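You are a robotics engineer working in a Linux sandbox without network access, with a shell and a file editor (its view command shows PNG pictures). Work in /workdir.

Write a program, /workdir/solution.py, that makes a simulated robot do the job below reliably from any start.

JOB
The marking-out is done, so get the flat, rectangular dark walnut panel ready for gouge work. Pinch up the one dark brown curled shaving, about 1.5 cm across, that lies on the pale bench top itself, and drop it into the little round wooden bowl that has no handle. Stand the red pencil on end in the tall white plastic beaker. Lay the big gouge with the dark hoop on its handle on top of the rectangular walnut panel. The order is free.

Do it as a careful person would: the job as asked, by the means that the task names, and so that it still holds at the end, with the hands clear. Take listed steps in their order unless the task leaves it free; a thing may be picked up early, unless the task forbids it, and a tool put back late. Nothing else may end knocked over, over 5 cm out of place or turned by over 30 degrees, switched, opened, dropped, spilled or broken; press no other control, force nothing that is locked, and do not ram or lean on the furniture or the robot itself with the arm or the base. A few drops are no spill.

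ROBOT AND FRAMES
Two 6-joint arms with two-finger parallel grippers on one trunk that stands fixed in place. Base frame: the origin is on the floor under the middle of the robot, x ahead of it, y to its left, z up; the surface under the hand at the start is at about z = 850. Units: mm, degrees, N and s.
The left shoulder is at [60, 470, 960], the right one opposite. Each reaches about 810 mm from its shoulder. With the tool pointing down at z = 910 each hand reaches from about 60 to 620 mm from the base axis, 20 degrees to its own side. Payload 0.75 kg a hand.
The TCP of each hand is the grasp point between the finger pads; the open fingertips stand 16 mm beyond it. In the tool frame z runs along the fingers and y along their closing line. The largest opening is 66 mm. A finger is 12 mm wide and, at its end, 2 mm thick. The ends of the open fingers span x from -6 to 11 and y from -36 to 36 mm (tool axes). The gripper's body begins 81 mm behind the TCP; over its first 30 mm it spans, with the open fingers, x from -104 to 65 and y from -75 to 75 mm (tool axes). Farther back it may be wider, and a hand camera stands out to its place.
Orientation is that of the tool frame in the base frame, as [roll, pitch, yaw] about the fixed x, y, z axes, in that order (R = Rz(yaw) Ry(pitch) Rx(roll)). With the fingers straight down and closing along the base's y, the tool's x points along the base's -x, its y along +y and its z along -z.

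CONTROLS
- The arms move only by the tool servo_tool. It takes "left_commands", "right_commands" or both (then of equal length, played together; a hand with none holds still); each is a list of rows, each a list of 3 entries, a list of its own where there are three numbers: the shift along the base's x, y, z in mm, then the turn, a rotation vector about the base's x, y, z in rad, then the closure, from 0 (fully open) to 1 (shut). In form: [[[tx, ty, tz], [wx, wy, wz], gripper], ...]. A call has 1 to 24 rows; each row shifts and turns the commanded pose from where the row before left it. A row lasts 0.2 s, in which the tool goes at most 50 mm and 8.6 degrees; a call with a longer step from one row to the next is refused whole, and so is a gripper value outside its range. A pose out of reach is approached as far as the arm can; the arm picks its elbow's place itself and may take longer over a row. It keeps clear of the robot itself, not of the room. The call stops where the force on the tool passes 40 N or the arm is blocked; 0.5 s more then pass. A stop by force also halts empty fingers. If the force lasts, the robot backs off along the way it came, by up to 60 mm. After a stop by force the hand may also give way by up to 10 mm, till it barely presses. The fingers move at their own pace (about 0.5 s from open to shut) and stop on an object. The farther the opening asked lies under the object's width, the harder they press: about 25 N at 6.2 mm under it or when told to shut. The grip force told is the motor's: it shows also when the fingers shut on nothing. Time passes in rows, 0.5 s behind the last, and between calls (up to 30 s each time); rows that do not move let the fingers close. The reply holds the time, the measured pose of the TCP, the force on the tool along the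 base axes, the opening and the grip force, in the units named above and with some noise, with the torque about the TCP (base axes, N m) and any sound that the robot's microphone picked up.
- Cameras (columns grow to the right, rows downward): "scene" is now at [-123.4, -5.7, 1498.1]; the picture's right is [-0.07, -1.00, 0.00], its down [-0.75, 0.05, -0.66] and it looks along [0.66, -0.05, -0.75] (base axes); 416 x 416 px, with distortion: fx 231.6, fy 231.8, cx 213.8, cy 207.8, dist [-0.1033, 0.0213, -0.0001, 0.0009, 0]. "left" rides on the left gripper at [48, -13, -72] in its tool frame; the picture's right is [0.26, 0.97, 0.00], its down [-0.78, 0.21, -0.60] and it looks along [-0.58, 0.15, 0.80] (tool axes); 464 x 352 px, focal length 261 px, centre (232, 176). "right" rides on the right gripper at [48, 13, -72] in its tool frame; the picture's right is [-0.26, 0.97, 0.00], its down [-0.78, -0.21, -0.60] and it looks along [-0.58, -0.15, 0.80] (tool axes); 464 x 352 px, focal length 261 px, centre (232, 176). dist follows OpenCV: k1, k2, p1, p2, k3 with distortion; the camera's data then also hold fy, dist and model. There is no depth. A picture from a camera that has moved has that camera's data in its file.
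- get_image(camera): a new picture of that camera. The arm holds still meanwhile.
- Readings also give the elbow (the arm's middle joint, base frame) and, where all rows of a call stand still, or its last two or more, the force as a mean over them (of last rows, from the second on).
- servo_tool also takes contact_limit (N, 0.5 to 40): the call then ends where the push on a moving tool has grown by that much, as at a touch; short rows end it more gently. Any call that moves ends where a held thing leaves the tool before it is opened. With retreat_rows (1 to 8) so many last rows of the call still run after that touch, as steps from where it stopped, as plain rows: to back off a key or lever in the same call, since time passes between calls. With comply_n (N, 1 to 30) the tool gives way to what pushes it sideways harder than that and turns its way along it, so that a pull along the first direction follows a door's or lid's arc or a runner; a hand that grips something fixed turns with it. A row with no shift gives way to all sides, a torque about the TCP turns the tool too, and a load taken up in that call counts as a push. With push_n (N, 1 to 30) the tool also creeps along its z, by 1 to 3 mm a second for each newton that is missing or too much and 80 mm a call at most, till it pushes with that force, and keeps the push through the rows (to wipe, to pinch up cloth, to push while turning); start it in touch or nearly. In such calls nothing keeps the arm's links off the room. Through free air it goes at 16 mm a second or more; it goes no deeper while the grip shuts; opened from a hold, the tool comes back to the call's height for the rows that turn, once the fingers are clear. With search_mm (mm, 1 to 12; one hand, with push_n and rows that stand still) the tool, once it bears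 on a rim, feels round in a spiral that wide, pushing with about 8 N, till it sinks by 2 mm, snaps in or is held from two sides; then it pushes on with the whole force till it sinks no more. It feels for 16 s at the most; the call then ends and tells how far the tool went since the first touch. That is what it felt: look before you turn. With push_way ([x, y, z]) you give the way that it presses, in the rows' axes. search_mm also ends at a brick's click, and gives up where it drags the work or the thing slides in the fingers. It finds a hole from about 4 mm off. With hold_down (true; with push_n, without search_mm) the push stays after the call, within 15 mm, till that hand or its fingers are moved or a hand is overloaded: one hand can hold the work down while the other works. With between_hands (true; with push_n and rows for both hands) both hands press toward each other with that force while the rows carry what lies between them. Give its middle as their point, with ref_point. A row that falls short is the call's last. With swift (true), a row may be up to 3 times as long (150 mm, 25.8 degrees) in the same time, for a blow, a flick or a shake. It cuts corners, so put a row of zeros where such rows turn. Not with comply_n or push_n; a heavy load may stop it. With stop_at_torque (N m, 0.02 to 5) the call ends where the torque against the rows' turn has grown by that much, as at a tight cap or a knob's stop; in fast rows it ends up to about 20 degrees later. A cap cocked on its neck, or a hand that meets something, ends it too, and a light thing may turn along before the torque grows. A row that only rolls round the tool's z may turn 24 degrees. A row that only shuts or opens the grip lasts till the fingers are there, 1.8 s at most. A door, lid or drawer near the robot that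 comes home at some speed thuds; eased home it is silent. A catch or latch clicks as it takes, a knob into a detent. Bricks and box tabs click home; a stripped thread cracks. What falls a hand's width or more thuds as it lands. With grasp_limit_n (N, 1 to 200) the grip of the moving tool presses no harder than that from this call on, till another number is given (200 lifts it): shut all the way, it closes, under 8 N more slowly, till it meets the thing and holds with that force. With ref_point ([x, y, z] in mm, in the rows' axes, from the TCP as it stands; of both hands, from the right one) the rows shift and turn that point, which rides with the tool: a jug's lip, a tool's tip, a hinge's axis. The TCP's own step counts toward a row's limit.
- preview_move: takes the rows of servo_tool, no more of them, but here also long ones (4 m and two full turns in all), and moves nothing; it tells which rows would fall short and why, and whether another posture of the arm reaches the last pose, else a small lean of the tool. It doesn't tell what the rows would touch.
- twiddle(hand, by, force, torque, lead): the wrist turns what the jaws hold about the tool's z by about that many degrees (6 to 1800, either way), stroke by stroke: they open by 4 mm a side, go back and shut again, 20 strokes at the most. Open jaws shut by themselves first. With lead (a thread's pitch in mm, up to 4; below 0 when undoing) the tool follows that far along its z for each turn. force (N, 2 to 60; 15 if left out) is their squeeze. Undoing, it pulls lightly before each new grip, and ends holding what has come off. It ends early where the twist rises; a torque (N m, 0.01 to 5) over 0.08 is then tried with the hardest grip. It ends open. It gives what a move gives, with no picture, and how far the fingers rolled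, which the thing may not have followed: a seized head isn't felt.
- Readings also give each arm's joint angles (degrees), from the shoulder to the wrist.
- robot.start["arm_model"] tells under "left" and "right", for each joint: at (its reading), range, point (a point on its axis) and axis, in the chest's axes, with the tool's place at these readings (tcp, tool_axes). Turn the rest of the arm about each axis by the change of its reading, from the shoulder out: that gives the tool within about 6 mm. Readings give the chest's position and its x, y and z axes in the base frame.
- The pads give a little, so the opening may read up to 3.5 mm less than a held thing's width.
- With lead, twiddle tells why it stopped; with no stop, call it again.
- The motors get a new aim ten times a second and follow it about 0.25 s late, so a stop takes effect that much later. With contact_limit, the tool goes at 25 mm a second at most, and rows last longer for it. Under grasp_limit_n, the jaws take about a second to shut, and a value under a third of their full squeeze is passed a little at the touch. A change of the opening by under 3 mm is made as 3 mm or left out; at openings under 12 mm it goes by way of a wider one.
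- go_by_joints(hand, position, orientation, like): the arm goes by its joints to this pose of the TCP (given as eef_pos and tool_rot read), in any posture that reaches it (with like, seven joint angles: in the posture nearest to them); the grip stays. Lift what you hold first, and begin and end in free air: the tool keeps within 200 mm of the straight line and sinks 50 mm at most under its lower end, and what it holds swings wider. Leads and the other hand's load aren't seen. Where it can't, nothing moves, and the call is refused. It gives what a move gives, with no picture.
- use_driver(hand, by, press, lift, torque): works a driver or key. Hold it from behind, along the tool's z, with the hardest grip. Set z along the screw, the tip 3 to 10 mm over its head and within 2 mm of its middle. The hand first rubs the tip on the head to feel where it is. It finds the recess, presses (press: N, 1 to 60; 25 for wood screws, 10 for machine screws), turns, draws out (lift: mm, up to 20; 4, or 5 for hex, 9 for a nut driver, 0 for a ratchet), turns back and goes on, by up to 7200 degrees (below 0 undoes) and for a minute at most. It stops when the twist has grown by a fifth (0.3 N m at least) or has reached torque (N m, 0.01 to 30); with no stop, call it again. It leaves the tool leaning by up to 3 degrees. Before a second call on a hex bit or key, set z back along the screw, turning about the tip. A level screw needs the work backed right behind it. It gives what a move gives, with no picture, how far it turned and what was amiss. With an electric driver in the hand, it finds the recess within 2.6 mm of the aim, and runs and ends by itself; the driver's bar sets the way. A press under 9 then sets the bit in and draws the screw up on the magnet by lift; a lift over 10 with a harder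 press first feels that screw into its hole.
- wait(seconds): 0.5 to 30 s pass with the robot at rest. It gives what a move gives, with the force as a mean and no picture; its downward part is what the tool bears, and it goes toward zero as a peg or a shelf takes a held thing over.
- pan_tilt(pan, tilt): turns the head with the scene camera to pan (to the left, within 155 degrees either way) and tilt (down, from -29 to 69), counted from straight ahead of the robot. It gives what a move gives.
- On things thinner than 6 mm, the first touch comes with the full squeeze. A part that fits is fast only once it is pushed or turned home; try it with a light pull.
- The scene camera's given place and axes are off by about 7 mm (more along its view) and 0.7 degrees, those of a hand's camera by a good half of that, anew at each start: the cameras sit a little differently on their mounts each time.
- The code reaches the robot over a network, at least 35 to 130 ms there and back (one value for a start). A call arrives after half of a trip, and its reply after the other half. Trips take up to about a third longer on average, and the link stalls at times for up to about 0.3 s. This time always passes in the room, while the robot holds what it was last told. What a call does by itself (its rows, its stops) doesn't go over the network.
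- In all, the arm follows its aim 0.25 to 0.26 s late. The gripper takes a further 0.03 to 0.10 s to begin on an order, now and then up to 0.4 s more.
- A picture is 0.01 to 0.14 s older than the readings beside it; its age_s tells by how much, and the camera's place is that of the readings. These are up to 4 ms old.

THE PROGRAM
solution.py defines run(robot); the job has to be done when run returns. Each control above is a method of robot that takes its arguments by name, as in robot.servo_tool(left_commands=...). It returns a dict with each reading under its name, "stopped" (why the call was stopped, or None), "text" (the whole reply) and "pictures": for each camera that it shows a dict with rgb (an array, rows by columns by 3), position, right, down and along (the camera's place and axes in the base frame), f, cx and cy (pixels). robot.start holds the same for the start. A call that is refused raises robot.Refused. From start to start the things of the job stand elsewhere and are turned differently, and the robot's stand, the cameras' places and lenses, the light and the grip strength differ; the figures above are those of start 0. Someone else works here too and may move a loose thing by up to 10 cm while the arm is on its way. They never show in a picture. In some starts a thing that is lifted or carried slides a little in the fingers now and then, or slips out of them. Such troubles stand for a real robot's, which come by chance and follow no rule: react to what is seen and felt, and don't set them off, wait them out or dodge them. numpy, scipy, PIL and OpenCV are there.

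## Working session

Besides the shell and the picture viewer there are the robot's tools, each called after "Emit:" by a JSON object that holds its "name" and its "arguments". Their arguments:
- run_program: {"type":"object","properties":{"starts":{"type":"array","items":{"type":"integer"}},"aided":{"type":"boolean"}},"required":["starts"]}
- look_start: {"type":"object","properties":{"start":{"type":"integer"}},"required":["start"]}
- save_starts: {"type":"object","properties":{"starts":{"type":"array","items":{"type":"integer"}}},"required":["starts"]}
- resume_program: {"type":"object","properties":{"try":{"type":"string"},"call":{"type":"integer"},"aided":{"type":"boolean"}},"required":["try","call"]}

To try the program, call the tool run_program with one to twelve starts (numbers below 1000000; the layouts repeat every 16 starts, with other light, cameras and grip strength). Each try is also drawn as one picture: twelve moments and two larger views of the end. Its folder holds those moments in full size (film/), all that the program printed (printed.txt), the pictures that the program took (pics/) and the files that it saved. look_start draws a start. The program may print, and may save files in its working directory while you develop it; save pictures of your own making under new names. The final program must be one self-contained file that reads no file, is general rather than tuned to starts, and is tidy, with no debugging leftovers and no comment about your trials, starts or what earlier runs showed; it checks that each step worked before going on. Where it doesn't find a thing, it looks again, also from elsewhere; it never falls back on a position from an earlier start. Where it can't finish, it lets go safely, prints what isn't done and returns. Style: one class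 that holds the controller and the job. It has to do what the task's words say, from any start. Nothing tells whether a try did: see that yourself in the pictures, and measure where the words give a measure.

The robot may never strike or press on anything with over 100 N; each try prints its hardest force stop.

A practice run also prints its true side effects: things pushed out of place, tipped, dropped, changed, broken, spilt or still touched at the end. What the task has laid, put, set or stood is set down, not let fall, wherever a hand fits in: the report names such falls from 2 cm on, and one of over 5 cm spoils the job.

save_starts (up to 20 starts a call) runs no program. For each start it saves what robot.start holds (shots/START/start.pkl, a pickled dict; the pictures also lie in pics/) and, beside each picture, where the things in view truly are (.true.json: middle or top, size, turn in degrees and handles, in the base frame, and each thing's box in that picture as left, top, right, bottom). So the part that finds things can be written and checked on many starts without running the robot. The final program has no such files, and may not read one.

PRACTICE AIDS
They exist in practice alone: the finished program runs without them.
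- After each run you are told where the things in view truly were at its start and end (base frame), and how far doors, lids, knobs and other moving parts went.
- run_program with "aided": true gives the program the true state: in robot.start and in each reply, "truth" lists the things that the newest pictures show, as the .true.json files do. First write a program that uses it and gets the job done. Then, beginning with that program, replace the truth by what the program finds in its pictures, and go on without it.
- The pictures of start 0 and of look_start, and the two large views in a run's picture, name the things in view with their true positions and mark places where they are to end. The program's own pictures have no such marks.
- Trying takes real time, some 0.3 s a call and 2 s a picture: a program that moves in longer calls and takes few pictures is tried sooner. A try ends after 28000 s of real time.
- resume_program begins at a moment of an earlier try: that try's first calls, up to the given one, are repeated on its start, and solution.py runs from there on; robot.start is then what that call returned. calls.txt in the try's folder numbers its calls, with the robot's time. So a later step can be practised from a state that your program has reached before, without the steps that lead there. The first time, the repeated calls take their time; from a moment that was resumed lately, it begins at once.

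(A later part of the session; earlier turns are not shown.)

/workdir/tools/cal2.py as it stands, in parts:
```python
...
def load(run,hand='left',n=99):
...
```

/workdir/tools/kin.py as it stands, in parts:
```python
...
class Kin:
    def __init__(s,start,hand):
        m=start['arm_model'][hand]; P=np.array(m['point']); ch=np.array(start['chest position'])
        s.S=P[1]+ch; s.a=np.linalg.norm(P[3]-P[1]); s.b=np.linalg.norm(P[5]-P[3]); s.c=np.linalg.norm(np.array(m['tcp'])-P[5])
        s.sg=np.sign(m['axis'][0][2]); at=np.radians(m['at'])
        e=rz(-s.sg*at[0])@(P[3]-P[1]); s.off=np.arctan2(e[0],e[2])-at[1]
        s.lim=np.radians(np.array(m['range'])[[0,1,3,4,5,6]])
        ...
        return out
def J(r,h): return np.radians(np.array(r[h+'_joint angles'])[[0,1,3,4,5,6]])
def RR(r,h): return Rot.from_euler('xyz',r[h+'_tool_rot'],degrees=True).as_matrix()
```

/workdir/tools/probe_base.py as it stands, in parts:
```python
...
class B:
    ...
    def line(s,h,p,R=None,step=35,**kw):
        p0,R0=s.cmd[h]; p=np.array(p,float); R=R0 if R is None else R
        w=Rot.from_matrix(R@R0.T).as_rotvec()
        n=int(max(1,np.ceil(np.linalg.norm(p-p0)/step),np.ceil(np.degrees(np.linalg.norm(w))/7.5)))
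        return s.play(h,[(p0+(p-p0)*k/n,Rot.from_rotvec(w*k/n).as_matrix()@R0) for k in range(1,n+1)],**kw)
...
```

```bash
cd /workdir && python3 -c "
import pickle,numpy as np,glob
np.set_printoptions(precision=2,suppress=True,linewidth=200)
A,B=[pickle.load(open(f,'rb')) for f in sorted(glob.glob('runs/*/fr.pkl'))]
n=len(A)//2
for i in list(range(3,n)): print('%4.1f'%A[i][0],A[i][1],A[i+n][1],B[i][1])
"
```

```text
 2.0 [ 1.3   0.18  0.25 -0.51 -0.19  1.26] [ 1.13  0.17  0.48 -0.46 -0.64  1.16] [ 1.41 -0.17 -0.11 -0.49 -0.2   1.66]
 2.5 [ 1.17  0.13  0.37 -0.39 -0.35  1.27] [ 1.3   0.08  0.45 -0.41 -0.59  1.39] [ 1.3  -0.2  -0.04 -0.31 -0.41  1.38]
 3.0 [ 1.23  0.15  0.36 -0.2  -0.45  1.36] [ 1.29  0.12  0.42 -0.19 -0.56  1.51] [ 1.55 -0.05  0.07 -0.63 -0.47  1.74]
 2.5 [ 0.72 -0.44 -0.22 -0.58 -0.89  0.83] [ 1.25 -0.57 -0.12 -0.71 -1.    1.47] [ 1.06 -0.62 -0.44 -1.   -0.96  1.24]
 2.0 [ 0.92 -0.94 -0.72 -0.81 -0.98  1.01] [ 1.24 -1.02 -0.53 -1.   -0.9   1.45] [ 1.27 -1.11 -0.58 -1.23 -0.97  1.31]
 1.5 [ 1.04 -1.29 -0.73 -1.11 -0.85  1.11] [ 0.98 -1.17 -0.6  -0.82 -0.94  0.99] [ 1.02 -1.26 -0.41 -0.99 -1.06  0.86]
 1.0 [ 1.06 -1.25 -0.69 -1.07 -0.99  0.94] [ 1.11 -1.19 -0.64 -0.94 -0.91  1.17] [ 1.01 -1.07 -0.27 -0.81 -1.09  1.24]
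 0.5 [ 1.11 -1.15 -0.66 -1.01 -0.97  1.4 ] [ 1.13 -1.12 -0.64 -1.01 -0.94  1.12] [ 1.11 -1.22 -0.6  -1.16 -0.85  1.23]
 0.0 [ 0.8  -1.24 -0.74 -0.94 -0.89  0.89] [ 0.95 -1.11 -0.5  -1.01 -0.88  1.16] [ 1.05 -1.3  -0.57 -1.09 -0.89  0.97]
-0.5 [ 0.88 -1.08 -0.58 -0.92 -1.01  1.27] [ 0.91 -1.27 -0.72 -0.97 -0.84  0.91] [ 0.88 -1.4  -0.69 -0.95 -0.91  1.18]
-1.0 [ 0.72 -1.39 -1.01 -0.8  -0.51  1.08] [ 0.88 -1.17 -0.71 -0.99 -0.95  1.28] [ 0.79 -1.46 -0.76 -0.92 -0.9   0.98]
-1.5 [ 0.85 -1.19 -0.74 -0.83 -0.75  1.19] [ 0.82 -1.26 -0.87 -0.9  -0.58  1.18] [ 0.81 -1.46 -0.93 -0.87 -0.63  0.77]
-2.0 [ 1.05 -1.27 -0.85 -1.34 -0.71  1.3 ] [ 0.77 -1.18 -0.63 -0.91 -0.83  0.91] [ 0.87 -1.74 -1.15 -0.97 -0.64  1.12]
-2.5 [ 0.99 -1.23 -0.75 -1.11 -0.69  1.15] [ 0.82 -1.12 -0.54 -1.04 -1.01  0.97] [ 0.93 -1.48 -1.14 -0.89 -0.49  1.13]
-3.0 [ 1.05 -1.29 -1.02 -1.06 -0.55  1.55] [ 0.9  -1.   -0.5  -0.98 -1.01  1.29] [ 0.9  -1.6  -1.12 -0.99 -0.59  0.99]
-2.5 [ 1.33 -0.72 -0.38 -0.87 -0.29  1.42] [ 1.34 -0.51  0.04 -0.87 -0.38  1.83] [ 1.42 -1.12 -0.57 -0.8  -0.1   1.49]
-2.0 [ 1.18 -0.18  0.12 -0.72 -0.09  1.36] [ 1.2   0.    0.36 -0.78 -0.45  1.4 ] [ 1.44 -0.53 -0.09 -0.74 -0.23  1.73]
-1.5 [ 1.27  0.18  0.11 -0.69 -0.06  1.58] [ 1.2   0.38  0.37 -0.61 -0.23  1.49] [ 1.37 -0.08  0.17 -0.7  -0.37  1.78]
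-1.0 [ 1.27  0.26  0.31 -0.53 -0.33  1.66] [ 1.33  0.29  0.34 -0.53 -0.33  1.73] [ 1.41  0.34  0.09 -0.57 -0.23  1.51]
-0.5 [ 1.39  0.25  0.18 -0.86 -0.15  1.47] [ 1.41  0.31  0.4  -0.8  -0.52  1.47] [ 1.12  0.4   0.17 -0.4  -0.29  1.3 ]
 0.0 [ 1.34  0.27  0.32 -0.71 -0.39  1.49] [ 1.27  0.39  0.37 -0.64 -0.45  1.41] [ 1.34  0.28  0.3  -0.71 -0.38  1.79]
 0.5 [ 1.24  0.33  0.46 -0.56 -0.51  1.46] [ 1.28  0.13  0.32 -0.56 -0.56  1.49] [ 1.23  0.37  0.26 -0.49 -0.39  1.24]
 1.0 [ 1.1   0.29  0.39 -0.39 -0.4   1.37] [ 1.13  0.15  0.35 -0.39 -0.51  1.4 ] [ 1.33  0.34  0.14 -0.79 -0.42  1.48]
 1.5 [ 1.34  0.22  0.37 -0.68 -0.46  1.35] [ 1.4   0.23  0.26 -0.68 -0.34  1.41] [ 1.18 -0.08  0.11 -0.45 -0.46  1.44]
 2.0 [ 1.21  0.08  0.32 -0.53 -0.45  1.27] [ 1.25  0.21  0.3  -0.56 -0.4   1.31] [ 1.01  0.09  0.23 -0.25 -0.42  0.82]
 2.5 [ 1.08 -0.06  0.13 -0.36 -0.21  1.18] [ 1.15  0.13  0.34 -0.39 -0.33  1.25] [ 1.31  0.24  0.27 -0.57 -0.41  1.24]
 3.0 [ 1.08 -0.15  0.08 -0.54 -0.16  1.27] [ 1.07  0.01  0.25 -0.21 -0.47  1.2 ] [ 1.05  0.26  0.34 -0.37 -0.48  1.11]
-3.0 [ 0.99 -1.17 -0.73 -1.1  -1.02  1.32] [ 0.94 -1.2  -0.91 -1.06 -0.68  1.35] [ 0.43 -1.45 -0.45 -1.02 -1.31  0.64]
 3.0 [ 1.35  0.01  0.21 -0.46 -0.27  1.53] [ 1.25  0.1   0.34 -0.43 -0.52  1.31] [ 1.46  0.52  0.94 -0.43 -0.83  1.7 ]
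-3.0 [ 0.94 -1.14 -0.74 -1.22 -1.07  1.3 ] [ 0.94 -1.42 -0.9  -1.27 -0.87  1.31] [ 1.14 -1.18 -0.85 -1.27 -0.69  1.4 ]
 0.0 [ 1.15  0.25  0.33 -0.72 -0.43  1.3 ] [ 1.51  0.14  0.19 -0.77 -0.19  1.77] [ 1.69  0.83  0.5  -0.54 -0.17  1.91]
```

```bash
cd /workdir && cat > tools/fing.py <<'E'
import sys; sys.path.insert(0,'tools')
from kin import *
import pickle, cv2
from scipy.ndimage import map_coordinates
np.set_printoptions(precision=1,suppress=True,linewidth=200)
d=pickle.load(open('shots/0/start.pkl','rb'))
M={}
for h in('left','right'):
    c=d['pictures'][h]; R=RR(d,h); M[h]=(R.T@(c['position']-np.array(d[h+'_eef_pos'])),R.T@np.array([c['right'],c['down'],c['along']]).T); print(h,M[h][0]); print(np.round(M[h][1].T,3).tolist())
# nominal image corners (left cam): upper corner, lower corner, point on upper edge, point on lower edge
nom={'left':[[(137,96),(138,122),(77,101),(108,178)],[(316,142),(305,161),(366,170),(316,222)]]}
nom['right']=[[(463-x,y) for x,y in f] for f in nom['left']]
out={h:[] for h in nom}
for s in range(36):
    d=pickle.load(open(f'shots/{s}/start.pkl','rb'))
    for h in nom:
        c=d['pictures'][h]; g=np.log(cv2.GaussianBlur(c['rgb'].astype(np.float32).mean(2),(0,0),0.6)+10); lin=c['rgb'].astype(np.float32).mean(2)
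        res=[]
        for f in nom[h]:
            A,B,U,Lo=np.array(f,float); cen=(U+Lo)/2; P=[];N=[]
            for a,b in((U,A),(A,B),(B,Lo)):
                t=np.linspace(.1,.9,20)[:,None]; n=np.array([-(b-a)[1],(b-a)[0]]); n/=np.linalg.norm(n); n*=np.sign(n@((a+b)/2-cen)); P.append(a+(b-a)*t); N.append(np.tile(n,(20,1)))
            P=np.array(P);N=np.array(N); S=np.mgrid[-35:36,-35:36].reshape(2,-1).T[:,None,None]
            sm=lambda X,im=g:map_coordinates(im,[X[...,1],X[...,0]],order=1)
            sc=np.clip(sm(P+S+2*N)-sm(P+S-2*N),-.5,.8).mean((1,2))-0.3*np.clip(sm(P+S-2*N)-4.2,0,1).mean((1,2)); sh=S[sc.argmax(),0,0]
            lines=[]
            for p,n in zip(P,N):
                t=np.arange(-4,4.01,.25); pr=sm(p[:,None]+sh+n[:,None]*t[None,:,None],lin); gr=np.diff(pr,axis=1); gr=np.maximum(gr,0)**3
                off=(gr*(t[1:]-.125)).sum(1)/(gr.sum(1)+1e-9); q=(p+sh+n*off[:,None]).astype(np.float32)
                vx,vy,x0,y0=cv2.fitLine(q,cv2.DIST_HUBER,0.3,.01,.01)[:,0]; lines.append(np.cross([x0,y0,1],[x0+vx,y0+vy,1]))
            I=lambda a,b:(lambda x:x[:2]/x[2])(np.cross(a,b))
            ang=lambda l:np.degrees(np.arctan2(-l[0],l[1]))%180
            res.append(np.r_[I(lines[0],lines[1]),I(lines[1],lines[2]),ang(lines[0]),ang(lines[2]),sc.max()])
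        out[h].append(np.array(res))
for h in out:
    o=np.array(out[h]); print(h,'median',np.median(o,0),'std',o.std(0),'min score',o[...,-1].min())
    for f in np.median(o,0):
        for u in (f[:2],f[2:4]):
            r=M[h][1]@np.r_[(u-[231.5,175.5])/260.6,1]; print('   ',M[h][0]+r*(16-M[h][0][2])/r[2])
pickle.dump((out,M),open('viz/fing.pkl','wb'))
print([ (d['pictures']['left']['f'],d['pictures']['left']['cx'],'dist' in d['pictures']['left']) for d in [pickle.load(open(f'shots/{s}/start.pkl','rb')) for s in range(0,36,5)]])
E
python3 tools/fing.py
```

```text
left [ 48.2 -13.  -72.9]
[[0.255, 0.967, 0.0], [-0.776, 0.204, -0.596], [-0.576, 0.152, 0.803]]
right [ 48.5  12.9 -72.5]
[[-0.257, 0.966, 0.001], [-0.775, -0.206, -0.597], [-0.577, -0.154, 0.802]]
left median [[144.7  94.8 143.7 120.8 176.2 118.3   0.8]
 [321.7 138.2 310.1 161.   27.9  78.3   0.8]] std [[7.5 7.7 7.  6.9 2.2 1.1 0. ]
 [6.8 6.4 6.2 6.2 1.6 0.8 0.1]] min score 0.46503931283950806
    [ 10.4 -34.   16. ]
    [  0.4 -33.8  16. ]
    [10.5 32.7 16. ]
    [-0.3 32.9 16. ]
right median [[312.7  96.1 314.4 121.3   4.6  62.8   0.6]
 [141.5 139.2 152.8 160.4 151.6 101.6   0.8]] std [[ 7.8  8.3  7.5  8.  28.8  1.5  0. ]
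 [ 6.1  6.8  5.5  6.5  1.4  1.   0. ]] min score 0.5403807163238525
    [10.6 31.8 16. ]
    [ 0.9 31.6 16. ]
    [ 10.4 -33.   16. ]
    [  0.4 -33.1  16. ]
[(260.6, 232.0, False), (260.6, 232.0, False), (260.6, 232.0, False), (260.6, 232.0, False), (260.6, 232.0, False), (260.6, 232.0, False), (260.6, 232.0, False), (260.6, 232.0, False)]
```

```bash
cd /workdir && cat > tools/fing2.py <<'E'
import pickle, numpy as np
np.set_printoptions(precision=2,suppress=True)
out,M=pickle.load(open('viz/fing.pkl','rb'))
for h in out:
    o=np.median(np.array(out[h]),0); c,R=M[h]; NU=[]
    for f,sg in zip(o,(-1,1) if h=='left' else (1,-1)):
        ray=lambda u:R@np.r_[(u-[231.5,175.5])/260.6,1]
        pl=lambda u,a:np.cross(ray(u),ray(u+50*np.array([np.cos(np.radians(a)),np.sin(np.radians(a))])))
        n=pl(f[2:4],f[5]); d=np.cross(n,[0,1,0]); print(h,'lower edge dir',d/-d[2])
        n=pl(f[:2],f[4]); NU.append(n*[1,sg,1])
    d=np.cross(*NU); print('upper dir',d/-d[2])
E
python3 tools/fing2.py
```

```text
left lower edge dir [-0.1  0.  -1. ]
left lower edge dir [-0.22  0.   -1.  ]
upper dir [ 0.2   0.42 -1.  ]
right lower edge dir [-0.09  0.   -1.  ]
right lower edge dir [-0.22  0.   -1.  ]
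upper dir [ 0.2   0.42 -1.  ]
```

```bash
cd /workdir && cat >> tools/fing2.py <<'E'
    NL=[]
    for f,sg in zip(o,(-1,1) if h=='left' else (1,-1)): NL.append(pl(f[2:4],f[5])*[1,sg,1])
    d=np.cross(*NL); print('lower dir',d/-d[2])
E
python3 tools/fing2.py | grep 'lower dir'
mkdir -p src && cat > src/00_head.py <<'E'
"""Gets the walnut panel ready for gouge work.

The shaving goes into the bowl, the pencil into the beaker and the gouge onto the panel.
Lengths are in mm, angles in radians, and places in the base frame unless a name says otherwise.
"""
from itertools import product
from types import SimpleNamespace as Record

import cv2
import numpy as np
from scipy.ndimage import map_coordinates
from scipy.optimize import least_squares, minimize
from scipy.spatial.transform import Rotation

DEG = np.pi / 180
UP = np.array([0.0, 0.0, 1.0])
FINGERS_DOWN = np.diag([-1.0, 1.0, -1.0])
BENCH = 850.0

# The arm and its hand (tool axes).
JOINTS = [0, 1, 3, 4, 5, 6]                      # the readings that belong to real joints
JOINT_PLAY = np.array([0.15, 0.7, 0.48, 0.2, 0.25, 0.15]) * DEG    # lag from friction, each way
WIDEST = 66.0
TIP = np.array([5.5, 0.0, 16.0])                 # middle of the shut fingertips
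TIP_HALF_WIDTH = 5.0
FINGER_BACK = np.array([0.2, 0.42, -1.0])        # a finger's outline, from its tip's +x corner
FINGER_FRONT = np.array([-0.17, 0.04, -1.0])     # and from its -x corner


def turn(axis, angle):
    """Rotation matrices about the x (0), y (1) or z (2) axis."""
    angle = np.asarray(angle, float)
    i, j = (axis + 1) % 3, (axis + 2) % 3
    matrix = np.zeros(angle.shape + (3, 3))
    matrix[..., axis, axis] = 1
    matrix[..., i, i] = matrix[..., j, j] = np.cos(angle)
    matrix[..., j, i] = np.sin(angle)
    matrix[..., i, j] = -np.sin(angle)
    return matrix


def heading(yaw):
    """Level unit vectors."""
    return turn(2, yaw)[..., 0]


def blur(image, sigma):
    return cv2.GaussianBlur(image.astype(np.float32), (0, 0), sigma)


def ramp(value, low, high):
    """0 at low, 1 at high."""
    return np.clip((value - low) / (high - low), 0, 1)


class BenchJob:
    """The controller and the job."""

E
cat > src/10_kin.py <<'E'
    # ------------------------------------------------------------------ kinematics

    def make_arm(self, name):
        """An arm's geometry, with the state of its controller and of its calibration."""
        start = self.robot.start
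        model = start["arm_model"][name]
        points = np.array(model["point"])
        sense = np.sign(model["axis"][0][2])
        upper = turn(2, -sense * model["at"][0] * DEG) @ (points[3] - points[1])
        position, axes = self.read_pose(name)
        picture = start["pictures"][name]
        return Record(
            name=name, sense=sense, shoulder=points[1] + start["chest position"],
            upper=np.linalg.norm(upper), fore=np.linalg.norm(points[5] - points[3]),
            hand=np.linalg.norm(model["tcp"] - points[5]),
            kink=np.arctan2(upper[0], upper[2]) - model["at"][1] * DEG,
            limits=np.array(model["range"])[JOINTS].T * DEG,
            lens=axes.T @ (picture["position"] - position),
            lens_axes=axes.T @ np.column_stack([picture[k] for k in ("right", "down", "along")]),
            command=(position, axes), side=np.zeros(6), bias=np.zeros(6), opening=WIDEST, load=None,
            errors=np.zeros(12), tips=None, views=[], ties=[])

    @staticmethod
    def forward(arm, joints):
        """TCP, tool axes, elbow and wrist for joint angles (any leading shape)."""
        q = np.moveaxis(joints, -1, 0)
        base = turn(2, arm.sense * q[0])
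        elbow = arm.shoulder + (base @ turn(1, q[1] + arm.kink))[..., 2] * arm.upper
        fore = base @ turn(1, q[1] + q[2])
        wrist = elbow + fore[..., 2] * arm.fore
        axes = fore @ turn(2, arm.sense * q[3]) @ turn(1, q[4]) @ turn(2, arm.sense * q[5])
        return wrist + axes[..., 2] * arm.hand, axes, elbow, wrist

    @staticmethod
    def inverse(arm, position, axes):
        """Joint angles with the elbow up and the wrist bent forward; NaN out of reach."""
        span = position - axes[..., 2] * arm.hand - arm.shoulder
        length = np.linalg.norm(span, axis=-1)
        yaw = np.arctan2(span[..., 1], span[..., 0])
        slope = np.arccos(span[..., 2] / length)
        excess = arm.upper ** 2 - arm.fore ** 2
        with np.errstate(invalid="ignore"):
            upper = slope - np.arccos((length ** 2 + excess) / (2 * arm.upper * length))
            fore = slope + np.arccos((length ** 2 - excess) / (2 * arm.fore * length))
        wrist = np.swapaxes(turn(2, yaw) @ turn(1, fore), -1, -2) @ axes
        return np.stack([arm.sense * yaw, upper - arm.kink, fore - upper + arm.kink,
                         arm.sense * np.arctan2(wrist[..., 1, 2], wrist[..., 0, 2]),
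                         np.arccos(np.clip(wrist[..., 2, 2], -1, 1)),
                         arm.sense * np.arctan2(wrist[..., 2, 1], -wrist[..., 2, 0])], axis=-1)

    def read_pose(self, name):
        angles = self.reading[name + "_tool_rot"]
        return (np.array(self.reading[name + "_eef_pos"], float),
                Rotation.from_euler("xyz", angles, degrees=True).as_matrix())

    def joints(self, arm):
        """The true joint angles: the readings, corrected by the calibration."""
        joints = self.inverse(arm, *self.read_pose(arm.name))
        if np.isnan(joints).any():
            joints = np.array(self.reading[arm.name + "_joint angles"])[JOINTS] * DEG
        return joints + arm.errors[:6]

    def pose(self, arm):
        return self.forward(arm, self.joints(arm))[:2]

E
cat > src/20_cam.py <<'E'
    # ------------------------------------------------------------------ cameras

    def make_view(self, picture, arm=None):
        """A picture with its camera; a hand's picture also has the joints as they were read."""
        view = Record(
            rgb=picture["rgb"].astype(np.float32), arm=arm, position=np.array(picture["position"]),
            axes=np.column_stack([picture[k] for k in ("right", "down", "along")]),
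            focal=np.array([picture["f"], picture.get("fy", picture["f"])]),
            centre=np.array([picture["cx"], picture["cy"]]) - 0.5,
            dist=np.array(picture.get("dist", np.zeros(5)), float),
            free=np.ones(picture["rgb"].shape[:2], np.uint8))
        if arm:
            axes = view.axes @ arm.lens_axes.T
            view.joints = self.inverse(arm, view.position - axes @ arm.lens, axes)
            view.opening = self.reading[arm.name + "_width"]
            self.correct_view(view)
        return view

    @staticmethod
    def mount(arm, errors):
        """The hand camera's place and axes in the tool frame."""
        return arm.lens + errors[6:9], Rotation.from_rotvec(errors[9:]).as_matrix() @ arm.lens_axes

    def camera_pose(self, arm, joints, errors):
        position, axes = self.forward(arm, joints + errors[:6])[:2]
        lens, lens_axes = self.mount(arm, errors)
        return position + axes @ lens, axes @ lens_axes

    def correct_view(self, view):
        """Gives a hand's view its calibrated place, and masks out the fingers."""
        arm = view.arm
        view.position, view.axes = self.camera_pose(arm, view.joints, arm.errors)
        lens, lens_axes = self.mount(arm, arm.errors)
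        covered = np.zeros_like(view.free)
        for outline in self.finger_outlines(view.opening, 60):
            if view.opening < WIDEST - 10:       # the fingers' roots then stand in the view
                outline = np.vstack([outline, outline[1] + [0, 70, 0], outline[1] - [0, 70, 0]])
            pixels = self.to_pixels(view, (outline - lens) @ lens_axes)
            cv2.fillConvexPoly(covered, cv2.convexHull(pixels.round().astype(np.int32)), 1)
        view.free = 1 - cv2.dilate(covered, np.ones((9, 9), np.uint8))

    @staticmethod
    def finger_outlines(opening, length):
        """Four points along each finger's outline, round its tip, in the tool frame."""
        back = TIP + [TIP_HALF_WIDTH, opening / 2, 0]
        front = TIP + [-TIP_HALF_WIDTH, opening / 2, 0]
        outline = np.array([back + FINGER_BACK * length, back, front, front + FINGER_FRONT * length])
        return np.array([outline, outline * [1, -1, 1]])

    @staticmethod
    def to_pixels(view, points):
        """Pixels of points in the camera's own frame; what lies behind it goes far outside."""
        x, y = np.moveaxis(points[..., :2] / np.maximum(points[..., 2:], 1e-3), -1, 0)
        k1, k2, p1, p2, k3 = view.dist
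        r2 = np.minimum(x * x + y * y, 3.0)
        gain = 1 + r2 * (k1 + r2 * (k2 + r2 * k3))
        bent = np.stack([x * gain + 2 * p1 * x * y + p2 * (r2 + 2 * x * x),
                         y * gain + 2 * p2 * x * y + p1 * (r2 + 2 * y * y)], axis=-1)
        return np.clip(bent * view.focal + view.centre, -1e4, 1e4)

    def sample(self, view, image, points):
        """An image's values at these points, and which of the points the view shows."""
        pixels = self.to_pixels(view, (points - view.position) @ view.axes)
        where = [pixels[..., 1], pixels[..., 0]]
        return (map_coordinates(image, where, order=1),
                map_coordinates(view.free, where, order=0) > 0)

    def plan_view(self, view, image, centre, half, step):
        """An image redrawn as a map of the level plane through centre: rows along y, columns x."""
        x, y = np.meshgrid(*[np.arange(-h, h + step / 2, step) for h in np.broadcast_to(half, 2)])
        points = centre + np.dstack([x, y, 0 * x])
        local = (points - view.position) @ view.axes
        pixels = self.to_pixels(view, local).astype(np.float32)
        shown = cv2.remap(view.free, pixels, None, cv2.INTER_NEAREST) > 0
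        shown &= view.position[2] - centre[2] > 0.35 * np.linalg.norm(local, axis=-1)
        if shown.any():
            image = blur(image, max(0.3, 0.35 * step * view.focal[0] / np.median(local[shown, 2])))
        drawn = cv2.remap(image, pixels, None, cv2.INTER_LINEAR, borderMode=cv2.BORDER_REPLICATE)
        return drawn, shown, points

    def tones(self, view):
        """Lightness, redness and yellowness as log ratios to the bare bench."""
        logs = np.log(blur(view.rgb, 0.6) + 4)
        tones = np.dstack([logs.mean(axis=2), logs[..., 0] - logs[..., 1], logs[..., 1] - logs[..., 2]])
        drawn, shown, _ = self.plan_view(view, tones, np.array([420, 0, BENCH]), (170, 600), 5)
        seen = drawn[shown] if shown.sum() > 30 else tones[view.free > 0]
        return tones - np.median(seen[seen[:, 0] >= np.median(seen[:, 0])], axis=0)

E
cat > src/30_cal.py <<'E'
    # ------------------------------------------------------------------ calibration

    def find_fingertips(self, arm, views):
        """Fits the open fingers' outline to the pictures, which tells how the camera sits."""
        view = views[0]
        light = blur(np.max([v.rgb.mean(axis=2) for v in views], axis=0), 0.8)
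        light = ramp(light, 40, np.percentile(light, 70))
        outlines = self.finger_outlines(WIDEST, 18)
        share = np.linspace(0.1, 0.9, 12)[:, None, None, None]
        points = outlines[:, :-1] + share * np.diff(outlines, axis=1)

        def pixels(tool_points, shift):
            return self.to_pixels(view, (tool_points - arm.lens - shift) @ arm.lens_axes)

        corners = pixels(outlines, 0)
        outward = np.diff(corners, axis=1)[..., ::-1] * [1, -1]
        outward /= np.linalg.norm(outward, axis=-1, keepdims=True)
        inward = corners.mean(axis=1, keepdims=True) - corners[:, 1:]
        outward *= -np.sign((outward * inward).sum(axis=-1, keepdims=True))

        def mismatch(shift, gap):
            edge = pixels(points, shift)
            inside, outside = [map_coordinates(light, (edge + s * outward).T[::-1], order=1)
                               for s in (-gap, gap)]
            return (inside - outside).mean()

        shift = min(product(np.arange(-10.0, 11, 2), repeat=3), key=lambda s: mismatch(np.array(s), 4))
        for gap in (3, 1):
            simplex = np.vstack([shift, shift + np.eye(3)])
            shift = minimize(mismatch, shift, args=(gap,), method="Nelder-Mead",
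                             options={"initial_simplex": simplex, "xatol": 0.05}).x
        arm.tips = pixels(outlines[:, 1:3], shift)
        arm.errors[6:9] = shift

    def grain(self, view, centre):
        """The bench's fine pattern as a map, and where the map is bare bench."""
        drawn, shown, points = self.plan_view(view, self.tones(view), centre, 230, 1.0)
        soft = blur(drawn, 2)
        bare = shown & (soft[..., 0] > -0.6) & (abs(soft[..., 1]) < 0.1) & (abs(soft[..., 2]) < 0.13)
        bare &= np.linalg.norm(points - view.position, axis=-1) < 480
        bare = cv2.erode(bare.astype(np.uint8), np.ones((7, 7), np.uint8))
        light = drawn[..., 0] * bare
        fine, coarse = [blur(light, s) / (blur(bare, s) + 1e-3) for s in (0.9, 3.5)]
        return np.clip(fine - coarse, -0.06, 0.06) * bare, bare, points

    def tie_views(self, new, old, search):
        """Pairs of rays, each in its camera's frame, that meet on the same mark on the bench."""
        centre = self.aim_point(new)
        grain, bare, points = self.grain(new, centre)
        other, other_bare, _ = self.grain(old, centre)
        half, rim = 18, 18 + search
        usable = cv2.blur((bare & other_bare).astype(np.float32), (2 * half + 1,) * 2) > 0.9
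        usable[:rim] = usable[-rim:] = usable[:, :rim] = usable[:, -rim:] = False
        marks = cv2.goodFeaturesToTrack(grain, 60, 0.02, 16, mask=usable.astype(np.uint8), blockSize=9)
        pairs = []
        for col, row in [] if marks is None else marks[:, 0].astype(int):
            fit = cv2.matchTemplate(other[row - rim:row + rim + 1, col - rim:col + rim + 1],
                                    grain[row - half:row + half + 1, col - half:col + half + 1],
                                    cv2.TM_CCOEFF_NORMED)
            _, best, _, (i, j) = cv2.minMaxLoc(fit)
            if best < 0.5 or not (0 < i < 2 * search and 0 < j < 2 * search):
                continue
            fraction = [(c - a) / (2 * (2 * b - a - c) + 1e-9)
                        for a, b, c in (fit[j, i - 1:i + 2], fit[j - 1:j + 2, i])]
            if cv2.circle(fit, (i, j), 5, 0, -1).max() < best - 0.08:
                shift = np.append(np.array([i, j]) + fraction - search, 0)
                pairs.append([points[row, col], points[row, col] + shift])
        if len(pairs) >= 4:
            here, there = np.swapaxes(pairs, 0, 1)
            new.arm.ties.append([(v.joints, (p - v.position) @ v.axes) for v, p in ((new, here), (old, there))])

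    @staticmethod
    def aim_point(view):
        """The place on the bench that a hand's view shows best."""
        ray = view.axes @ [0, -0.25, 1]
        return view.position + ray * (view.position[2] - BENCH) / max(-ray[2], 0.4)

    def fit_errors(self, arm):
        """Finds the joints' and the camera mount's errors with which all the pictures agree."""
        spread = np.array([1.0 * DEG] * 3 + [1.8 * DEG] * 3 + [3.0] * 3 + [0.4 * DEG] * 3)
        corners = self.finger_outlines(WIDEST, 1)[:, 1:3]

        def on_bench(joints, rays, errors):
            position, axes = self.camera_pose(arm, joints, errors)
            rays = rays @ axes.T
            return position[:2] + rays[:, :2] * (BENCH - position[2]) / rays[:, 2:]

        def misfit(scaled):
            errors = scaled * spread
            lens, lens_axes = self.mount(arm, errors)
            tips = self.to_pixels(arm.views[0], (corners - lens) @ lens_axes) - arm.tips
            gaps = [(on_bench(*a, errors) - on_bench(*b, errors)).ravel() for a, b in arm.ties]
            return np.concatenate([np.tile(scaled / 3, 9), np.tile(tips.ravel(), 4)] + gaps)

        scaled = arm.errors / spread
        for loss in ("soft_l1", "cauchy"):
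            scaled = least_squares(misfit, scaled, loss=loss, f_scale=1.5, max_nfev=25).x
        arm.errors = scaled * spread
        for view in arm.views:
            self.correct_view(view)

    def learn_from(self, view, search=14):
        """Adds a view with open fingers to its arm's calibration."""
        arm = view.arm
        centre = self.aim_point(view)
        for old in sorted(arm.views, key=lambda v: np.linalg.norm(self.aim_point(v) - centre))[:3]:
            self.tie_views(view, old, search)
        arm.views.append(view)
        self.fit_errors(arm)

E
cat > tools/offl.py <<'E'
import sys, glob, pickle, time, types, numpy as np, cv2
np.set_printoptions(precision=1,suppress=True,linewidth=200)
src=''.join(open(f).read() for f in sorted(glob.glob('/workdir/src/[0-8]*.py')))
S=types.ModuleType('S'); exec(compile(src,'core','exec'),S.__dict__)
def job(start):
    j=S.BenchJob.__new__(S.BenchJob); j.robot=types.SimpleNamespace(start=start); j.reading=start
    j.arms={h:j.make_arm(h) for h in('left','right')}; j.things={}
    return j
E
cat > tools/t_cal.py <<'E'
import sys; sys.path.insert(0,'tools')
from offl import *
for run in sys.argv[1:]:
    L=pickle.load(open(f'runs/{run}/log.pkl','rb')); j=job(L[0][1])
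    for h in('left','right'):
        arm=j.arms[h]; V=[]
        for e in L:
            if e[0]==h and e[2][h+'_width']>60: j.reading=e[2]; V.append(j.make_view(e[1]['pictures'][h],arm))
        if not V: continue
        t=time.time(); j.find_fingertips(arm,V[:4]); print(run,h,'mount',arm.errors[6:9],round(time.time()-t,1))
        for k,v in enumerate(V):
            t=time.time(); n=len(arm.ties); j.correct_view(v); j.learn_from(v,30 if k<4 else 14)
            print('  ',k,[len(x[0][1]) for x in arm.ties[n:]],np.degrees(arm.errors[:6]),arm.errors[6:9],np.degrees(arm.errors[9:]),round(time.time()-t,1))
E
python3 tools/t_cal.py 004_start0 004_start2 004_start5 005_start5
```

```text
lower dir [-0.36  0.1  -1.  ]
lower dir [-0.35  0.09 -1.  ]
004_start0 left mount [0.7 3.  0.8] 0.1
   0 [] [0. 0. 0. 0. 0. 0.] [0.7 2.8 0.8] [-0.1  0.  -0. ] 0.0
   1 [25] [-0.  -0.4 -0.3  1.7 -1.5 -1.3] [1.2 3.2 1. ] [ 0.1 -0.3  0.1] 0.1
   2 [29, 19] [-0.1 -0.6 -0.3  1.9 -1.7 -1.6] [1.2 3.3 1. ] [ 0.2 -0.3  0.1] 0.2
   3 [22, 15, 13] [-0.1 -0.4 -0.6  2.  -1.5 -1.1] [1.3 3.5 1. ] [ 0.3 -0.3  0.1] 0.3
   4 [35, 41, 16] [-0.1 -0.5 -0.1  1.7 -2.2 -2.4] [1.2 3.  1.1] [-0.  -0.3  0. ] 0.3
   5 [30, 25, 14] [-0.2 -0.1 -0.8  1.8 -1.6 -1.9] [1.2 3.2 1.1] [ 0.1 -0.3  0.1] 0.4
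   6 [45, 23, 18] [-0.2  0.1 -0.7  2.  -1.9 -1.5] [1.2 3.3 1.3] [ 0.1 -0.4  0.1] 0.4
   7 [25, 32, 27] [-0.2  0.1 -0.5  1.9 -2.  -1. ] [1.2 3.3 1.4] [ 0.2 -0.5  0.1] 0.5
   8 [9, 13, 19] [-0.2  0.2 -0.5  2.  -2.  -0.7] [1.2 3.3 1.4] [ 0.2 -0.5  0.1] 0.5
   9 [50, 32, 43] [-0.2  0.3 -0.6  2.  -2.  -0.8] [1.2 3.3 1.5] [ 0.2 -0.5  0.1] 0.5
004_start2 left mount [-2.4  1.2  0.5] 0.1
   0 [] [0. 0. 0. 0. 0. 0.] [-2.3  1.2  0.5] [-0.  -0.1 -0. ] 0.0
   1 [19] [ 0.  -0.5 -0.1  0.4  1.4 -0.8] [-1.4  1.2  1. ] [-0.  -0.6 -0. ] 0.1
   2 [9, 10] [ 0.  -1.4  1.  -0.6 -0.  -1.2] [-1.8  0.9  0.8] [-0.2 -0.4 -0.1] 0.2
   3 [19, 10, 7] [ 0.  -0.4 -0.8 -0.4  0.3 -2.4] [-1.9  0.5  0.9] [-0.4 -0.4 -0.1] 0.3
   4 [9, 11, 17] [ 0.2  0.4 -0.8 -0.1  1.  -0.9] [-1.1  1.4  1.1] [ 0.1 -0.9  0. ] 0.4
004_start5 left mount [ 4.2 -0.4  4.1] 0.1
   0 [] [0. 0. 0. 0. 0. 0.] [ 4.  -0.3  4. ] [0.  0.1 0. ] 0.0
   1 [18] [-0.  -0.  -0.   1.7 -0.2 -0.2] [ 4.3 -0.4  4.2] [-0. -0. -0.] 0.1
   2 [30, 26] [-0.1 -0.6  0.3  1.8  0.1 -0.4] [ 4.1 -0.5  4.1] [-0.1  0.1 -0. ] 0.2
   3 [14, 11, 18] [-0.2 -0.7  0.2  1.9  0.3 -0.5] [ 4.  -0.4  4. ] [-0.   0.2 -0. ] 0.3
   4 [37, 36, 17] [-0.4 -0.7  0.3  1.9  0.2 -0.4] [ 4.1 -0.4  4.1] [-0.   0.1 -0. ] 0.3
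   5 [27, 34, 24] [-0.4 -0.8  0.5  1.8  0.  -0.5] [ 4.  -0.5  4.1] [-0.1  0.1 -0. ] 0.4
   6 [50, 36, 33] [-0.8 -0.4  0.3  2.  -0.1 -0.7] [ 4.  -0.5  4.3] [-0.1  0.  -0. ] 0.5
   7 [22, 40, 17] [-0.9 -0.3  0.3  1.9 -0.1 -0.5] [ 4.  -0.5  4.4] [-0.1 -0.  -0. ] 0.4
   8 [18, 27, 19] [-0.7 -0.3  0.3  1.9 -0.1 -0.5] [ 4.  -0.5  4.4] [-0.1  0.  -0. ] 0.4
   9 [30, 41, 50] [-0.7 -0.4  0.3  1.9 -0.1 -0.6] [ 3.9 -0.5  4.4] [-0.1  0.  -0. ] 0.6
005_start5 left mount [ 4.2 -0.3  4.1] 0.1
   0 [] [0. 0. 0. 0. 0. 0.] [ 4.  -0.3  3.9] [0.  0.1 0. ] 0.0
   1 [25] [ 0.   0.3 -0.4  1.9  0.1 -0.5] [ 4.5 -0.3  4.2] [ 0.  -0.2  0. ] 0.1
   2 [26, 28] [ 0.   0.2 -0.2  1.6  0.1 -1.3] [ 4.4 -0.5  4.2] [-0.1 -0.2 -0. ] 0.2
   3 [8, 9] [ 0.  -0.   0.   2.3 -0.  -0.5] [ 4.2 -0.7  4.5] [-0.2 -0.2 -0.1] 0.3
   4 [24, 14, 15] [-0.  -0.1 -0.   2.2  0.3 -0.5] [ 4.1 -0.5  4.7] [-0.1 -0.2 -0. ] 0.3
   5 [9, 22, 22] [-0.  -0.1 -0.   1.9  0.2 -0.4] [ 3.3 -0.3  5.3] [ 0.  -0.1  0. ] 0.4
   6 [34, 33, 20] [-0.  -0.1 -0.   1.9  0.2 -0.5] [ 3.2 -0.4  5.4] [-0.  -0.1  0. ] 0.4
   7 [6] [-0.  -0.1 -0.   1.9  0.2 -0.5] [ 3.  -0.5  5.6] [-0.1 -0.   0. ] 0.4
   8 [51, 36, 33] [-0.  -0.1 -0.   1.9  0.2 -0.5] [ 3.  -0.6  5.6] [-0.1 -0.   0. ] 0.5
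   9 [23, 27, 60] [-0.  -0.1 -0.   1.9  0.2 -0.5] [ 3.  -0.6  5.6] [-0.1 -0.   0. ] 0.5
005_start5 right mount [2.4 4.2 0.3] 0.1
   0 [] [0. 0. 0. 0. 0. 0.] [2.3 4.  0.2] [-0.1  0.1 -0. ] 0.0
   1 [41] [-0.1  0.5 -0.3 -2.6  3.2  4. ] [2.5 4.  0.3] [-0.1 -0.1 -0. ] 0.1
   2 [15, 16] [-0.1  0.4 -0.4 -2.6  2.9  5.7] [2.4 3.4 0.1] [-0.4  0.  -0.2] 0.2
```

```bash
cd /workdir && sed -i 's/\[-0.17, 0.04, -1.0\]/[-0.35, 0.09, -1.0]/' src/00_head.py && sed -i 's/\[1.0 \* DEG\] \* 3 + \[1.8 \* DEG\] \* 3/[0.7 * DEG] * 3 + [2.5 * DEG] * 3/' src/30_cal.py && cat > tools/t_geo.py <<'E'
import sys; sys.path.insert(0,'tools')
from offl import *
L=pickle.load(open('runs/005_start5/log.pkl','rb')); j=job(L[0][1]); VV={}
T={t['name']:t for e in L if e[0] in('left','right') for t in e[1]['truth']}
for h in('left','right'):
    arm=j.arms[h]; V=[]
    for e in L:
        if e[0]==h and e[2][h+'_width']>60: j.reading=e[2]; V.append(j.make_view(e[1]['pictures'][h],arm))
    j.find_fingertips(arm,V[:4])
    for k,v in enumerate(V): j.correct_view(v); j.learn_from(v,30 if k<4 else 14)
    VV[h]=V
def crop(v,name,z,half,step,rot=True):
    t=T[name]; c=np.array(t['centre'],float); c[2]=z; R=S.turn(2,np.radians(t['yaw']) if rot else 0)
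    x,y=np.meshgrid(np.arange(-half[0],half[0],step),np.arange(-half[1],half[1],step)); P=c+np.dstack([x,y,0*x])@R.T
    px=j.to_pixels(v,(P-v.position)@v.axes).astype(np.float32); im=cv2.remap(v.rgb,px,None,cv2.INTER_CUBIC).clip(0,255).astype(np.uint8)[...,::-1].copy()
    for a in range(-200,201,10):
        u=int((a+half[0])/step); cv2.line(im,(u,0),(u,12 if a%50==0 else 5),(255,0,0),1)
        u=int((a+half[1])/step); cv2.line(im,(0,u),(12 if a%50==0 else 5,u),(255,0,0),1)
    return im
A=[crop(VV['left'][7],'hooped carving gouge',864,(135,25),.25),crop(VV['right'][2],'hooped carving gouge',864,(135,25),.25),crop(VV['right'][2],'pencil',854,(135,12),.25),
 np.hstack([crop(VV['left'][3],'small wooden bowl',879,(45,45),.25),crop(VV['left'][4],'curled shaving',852,(15,15),1/12),crop(VV['right'][0],'white plastic beaker',1015,(67.5,67.5),.375)])]
cv2.imwrite('viz/a.png',np.vstack(A))
E
python3 tools/t_geo.py
```

```text
(no output)
```

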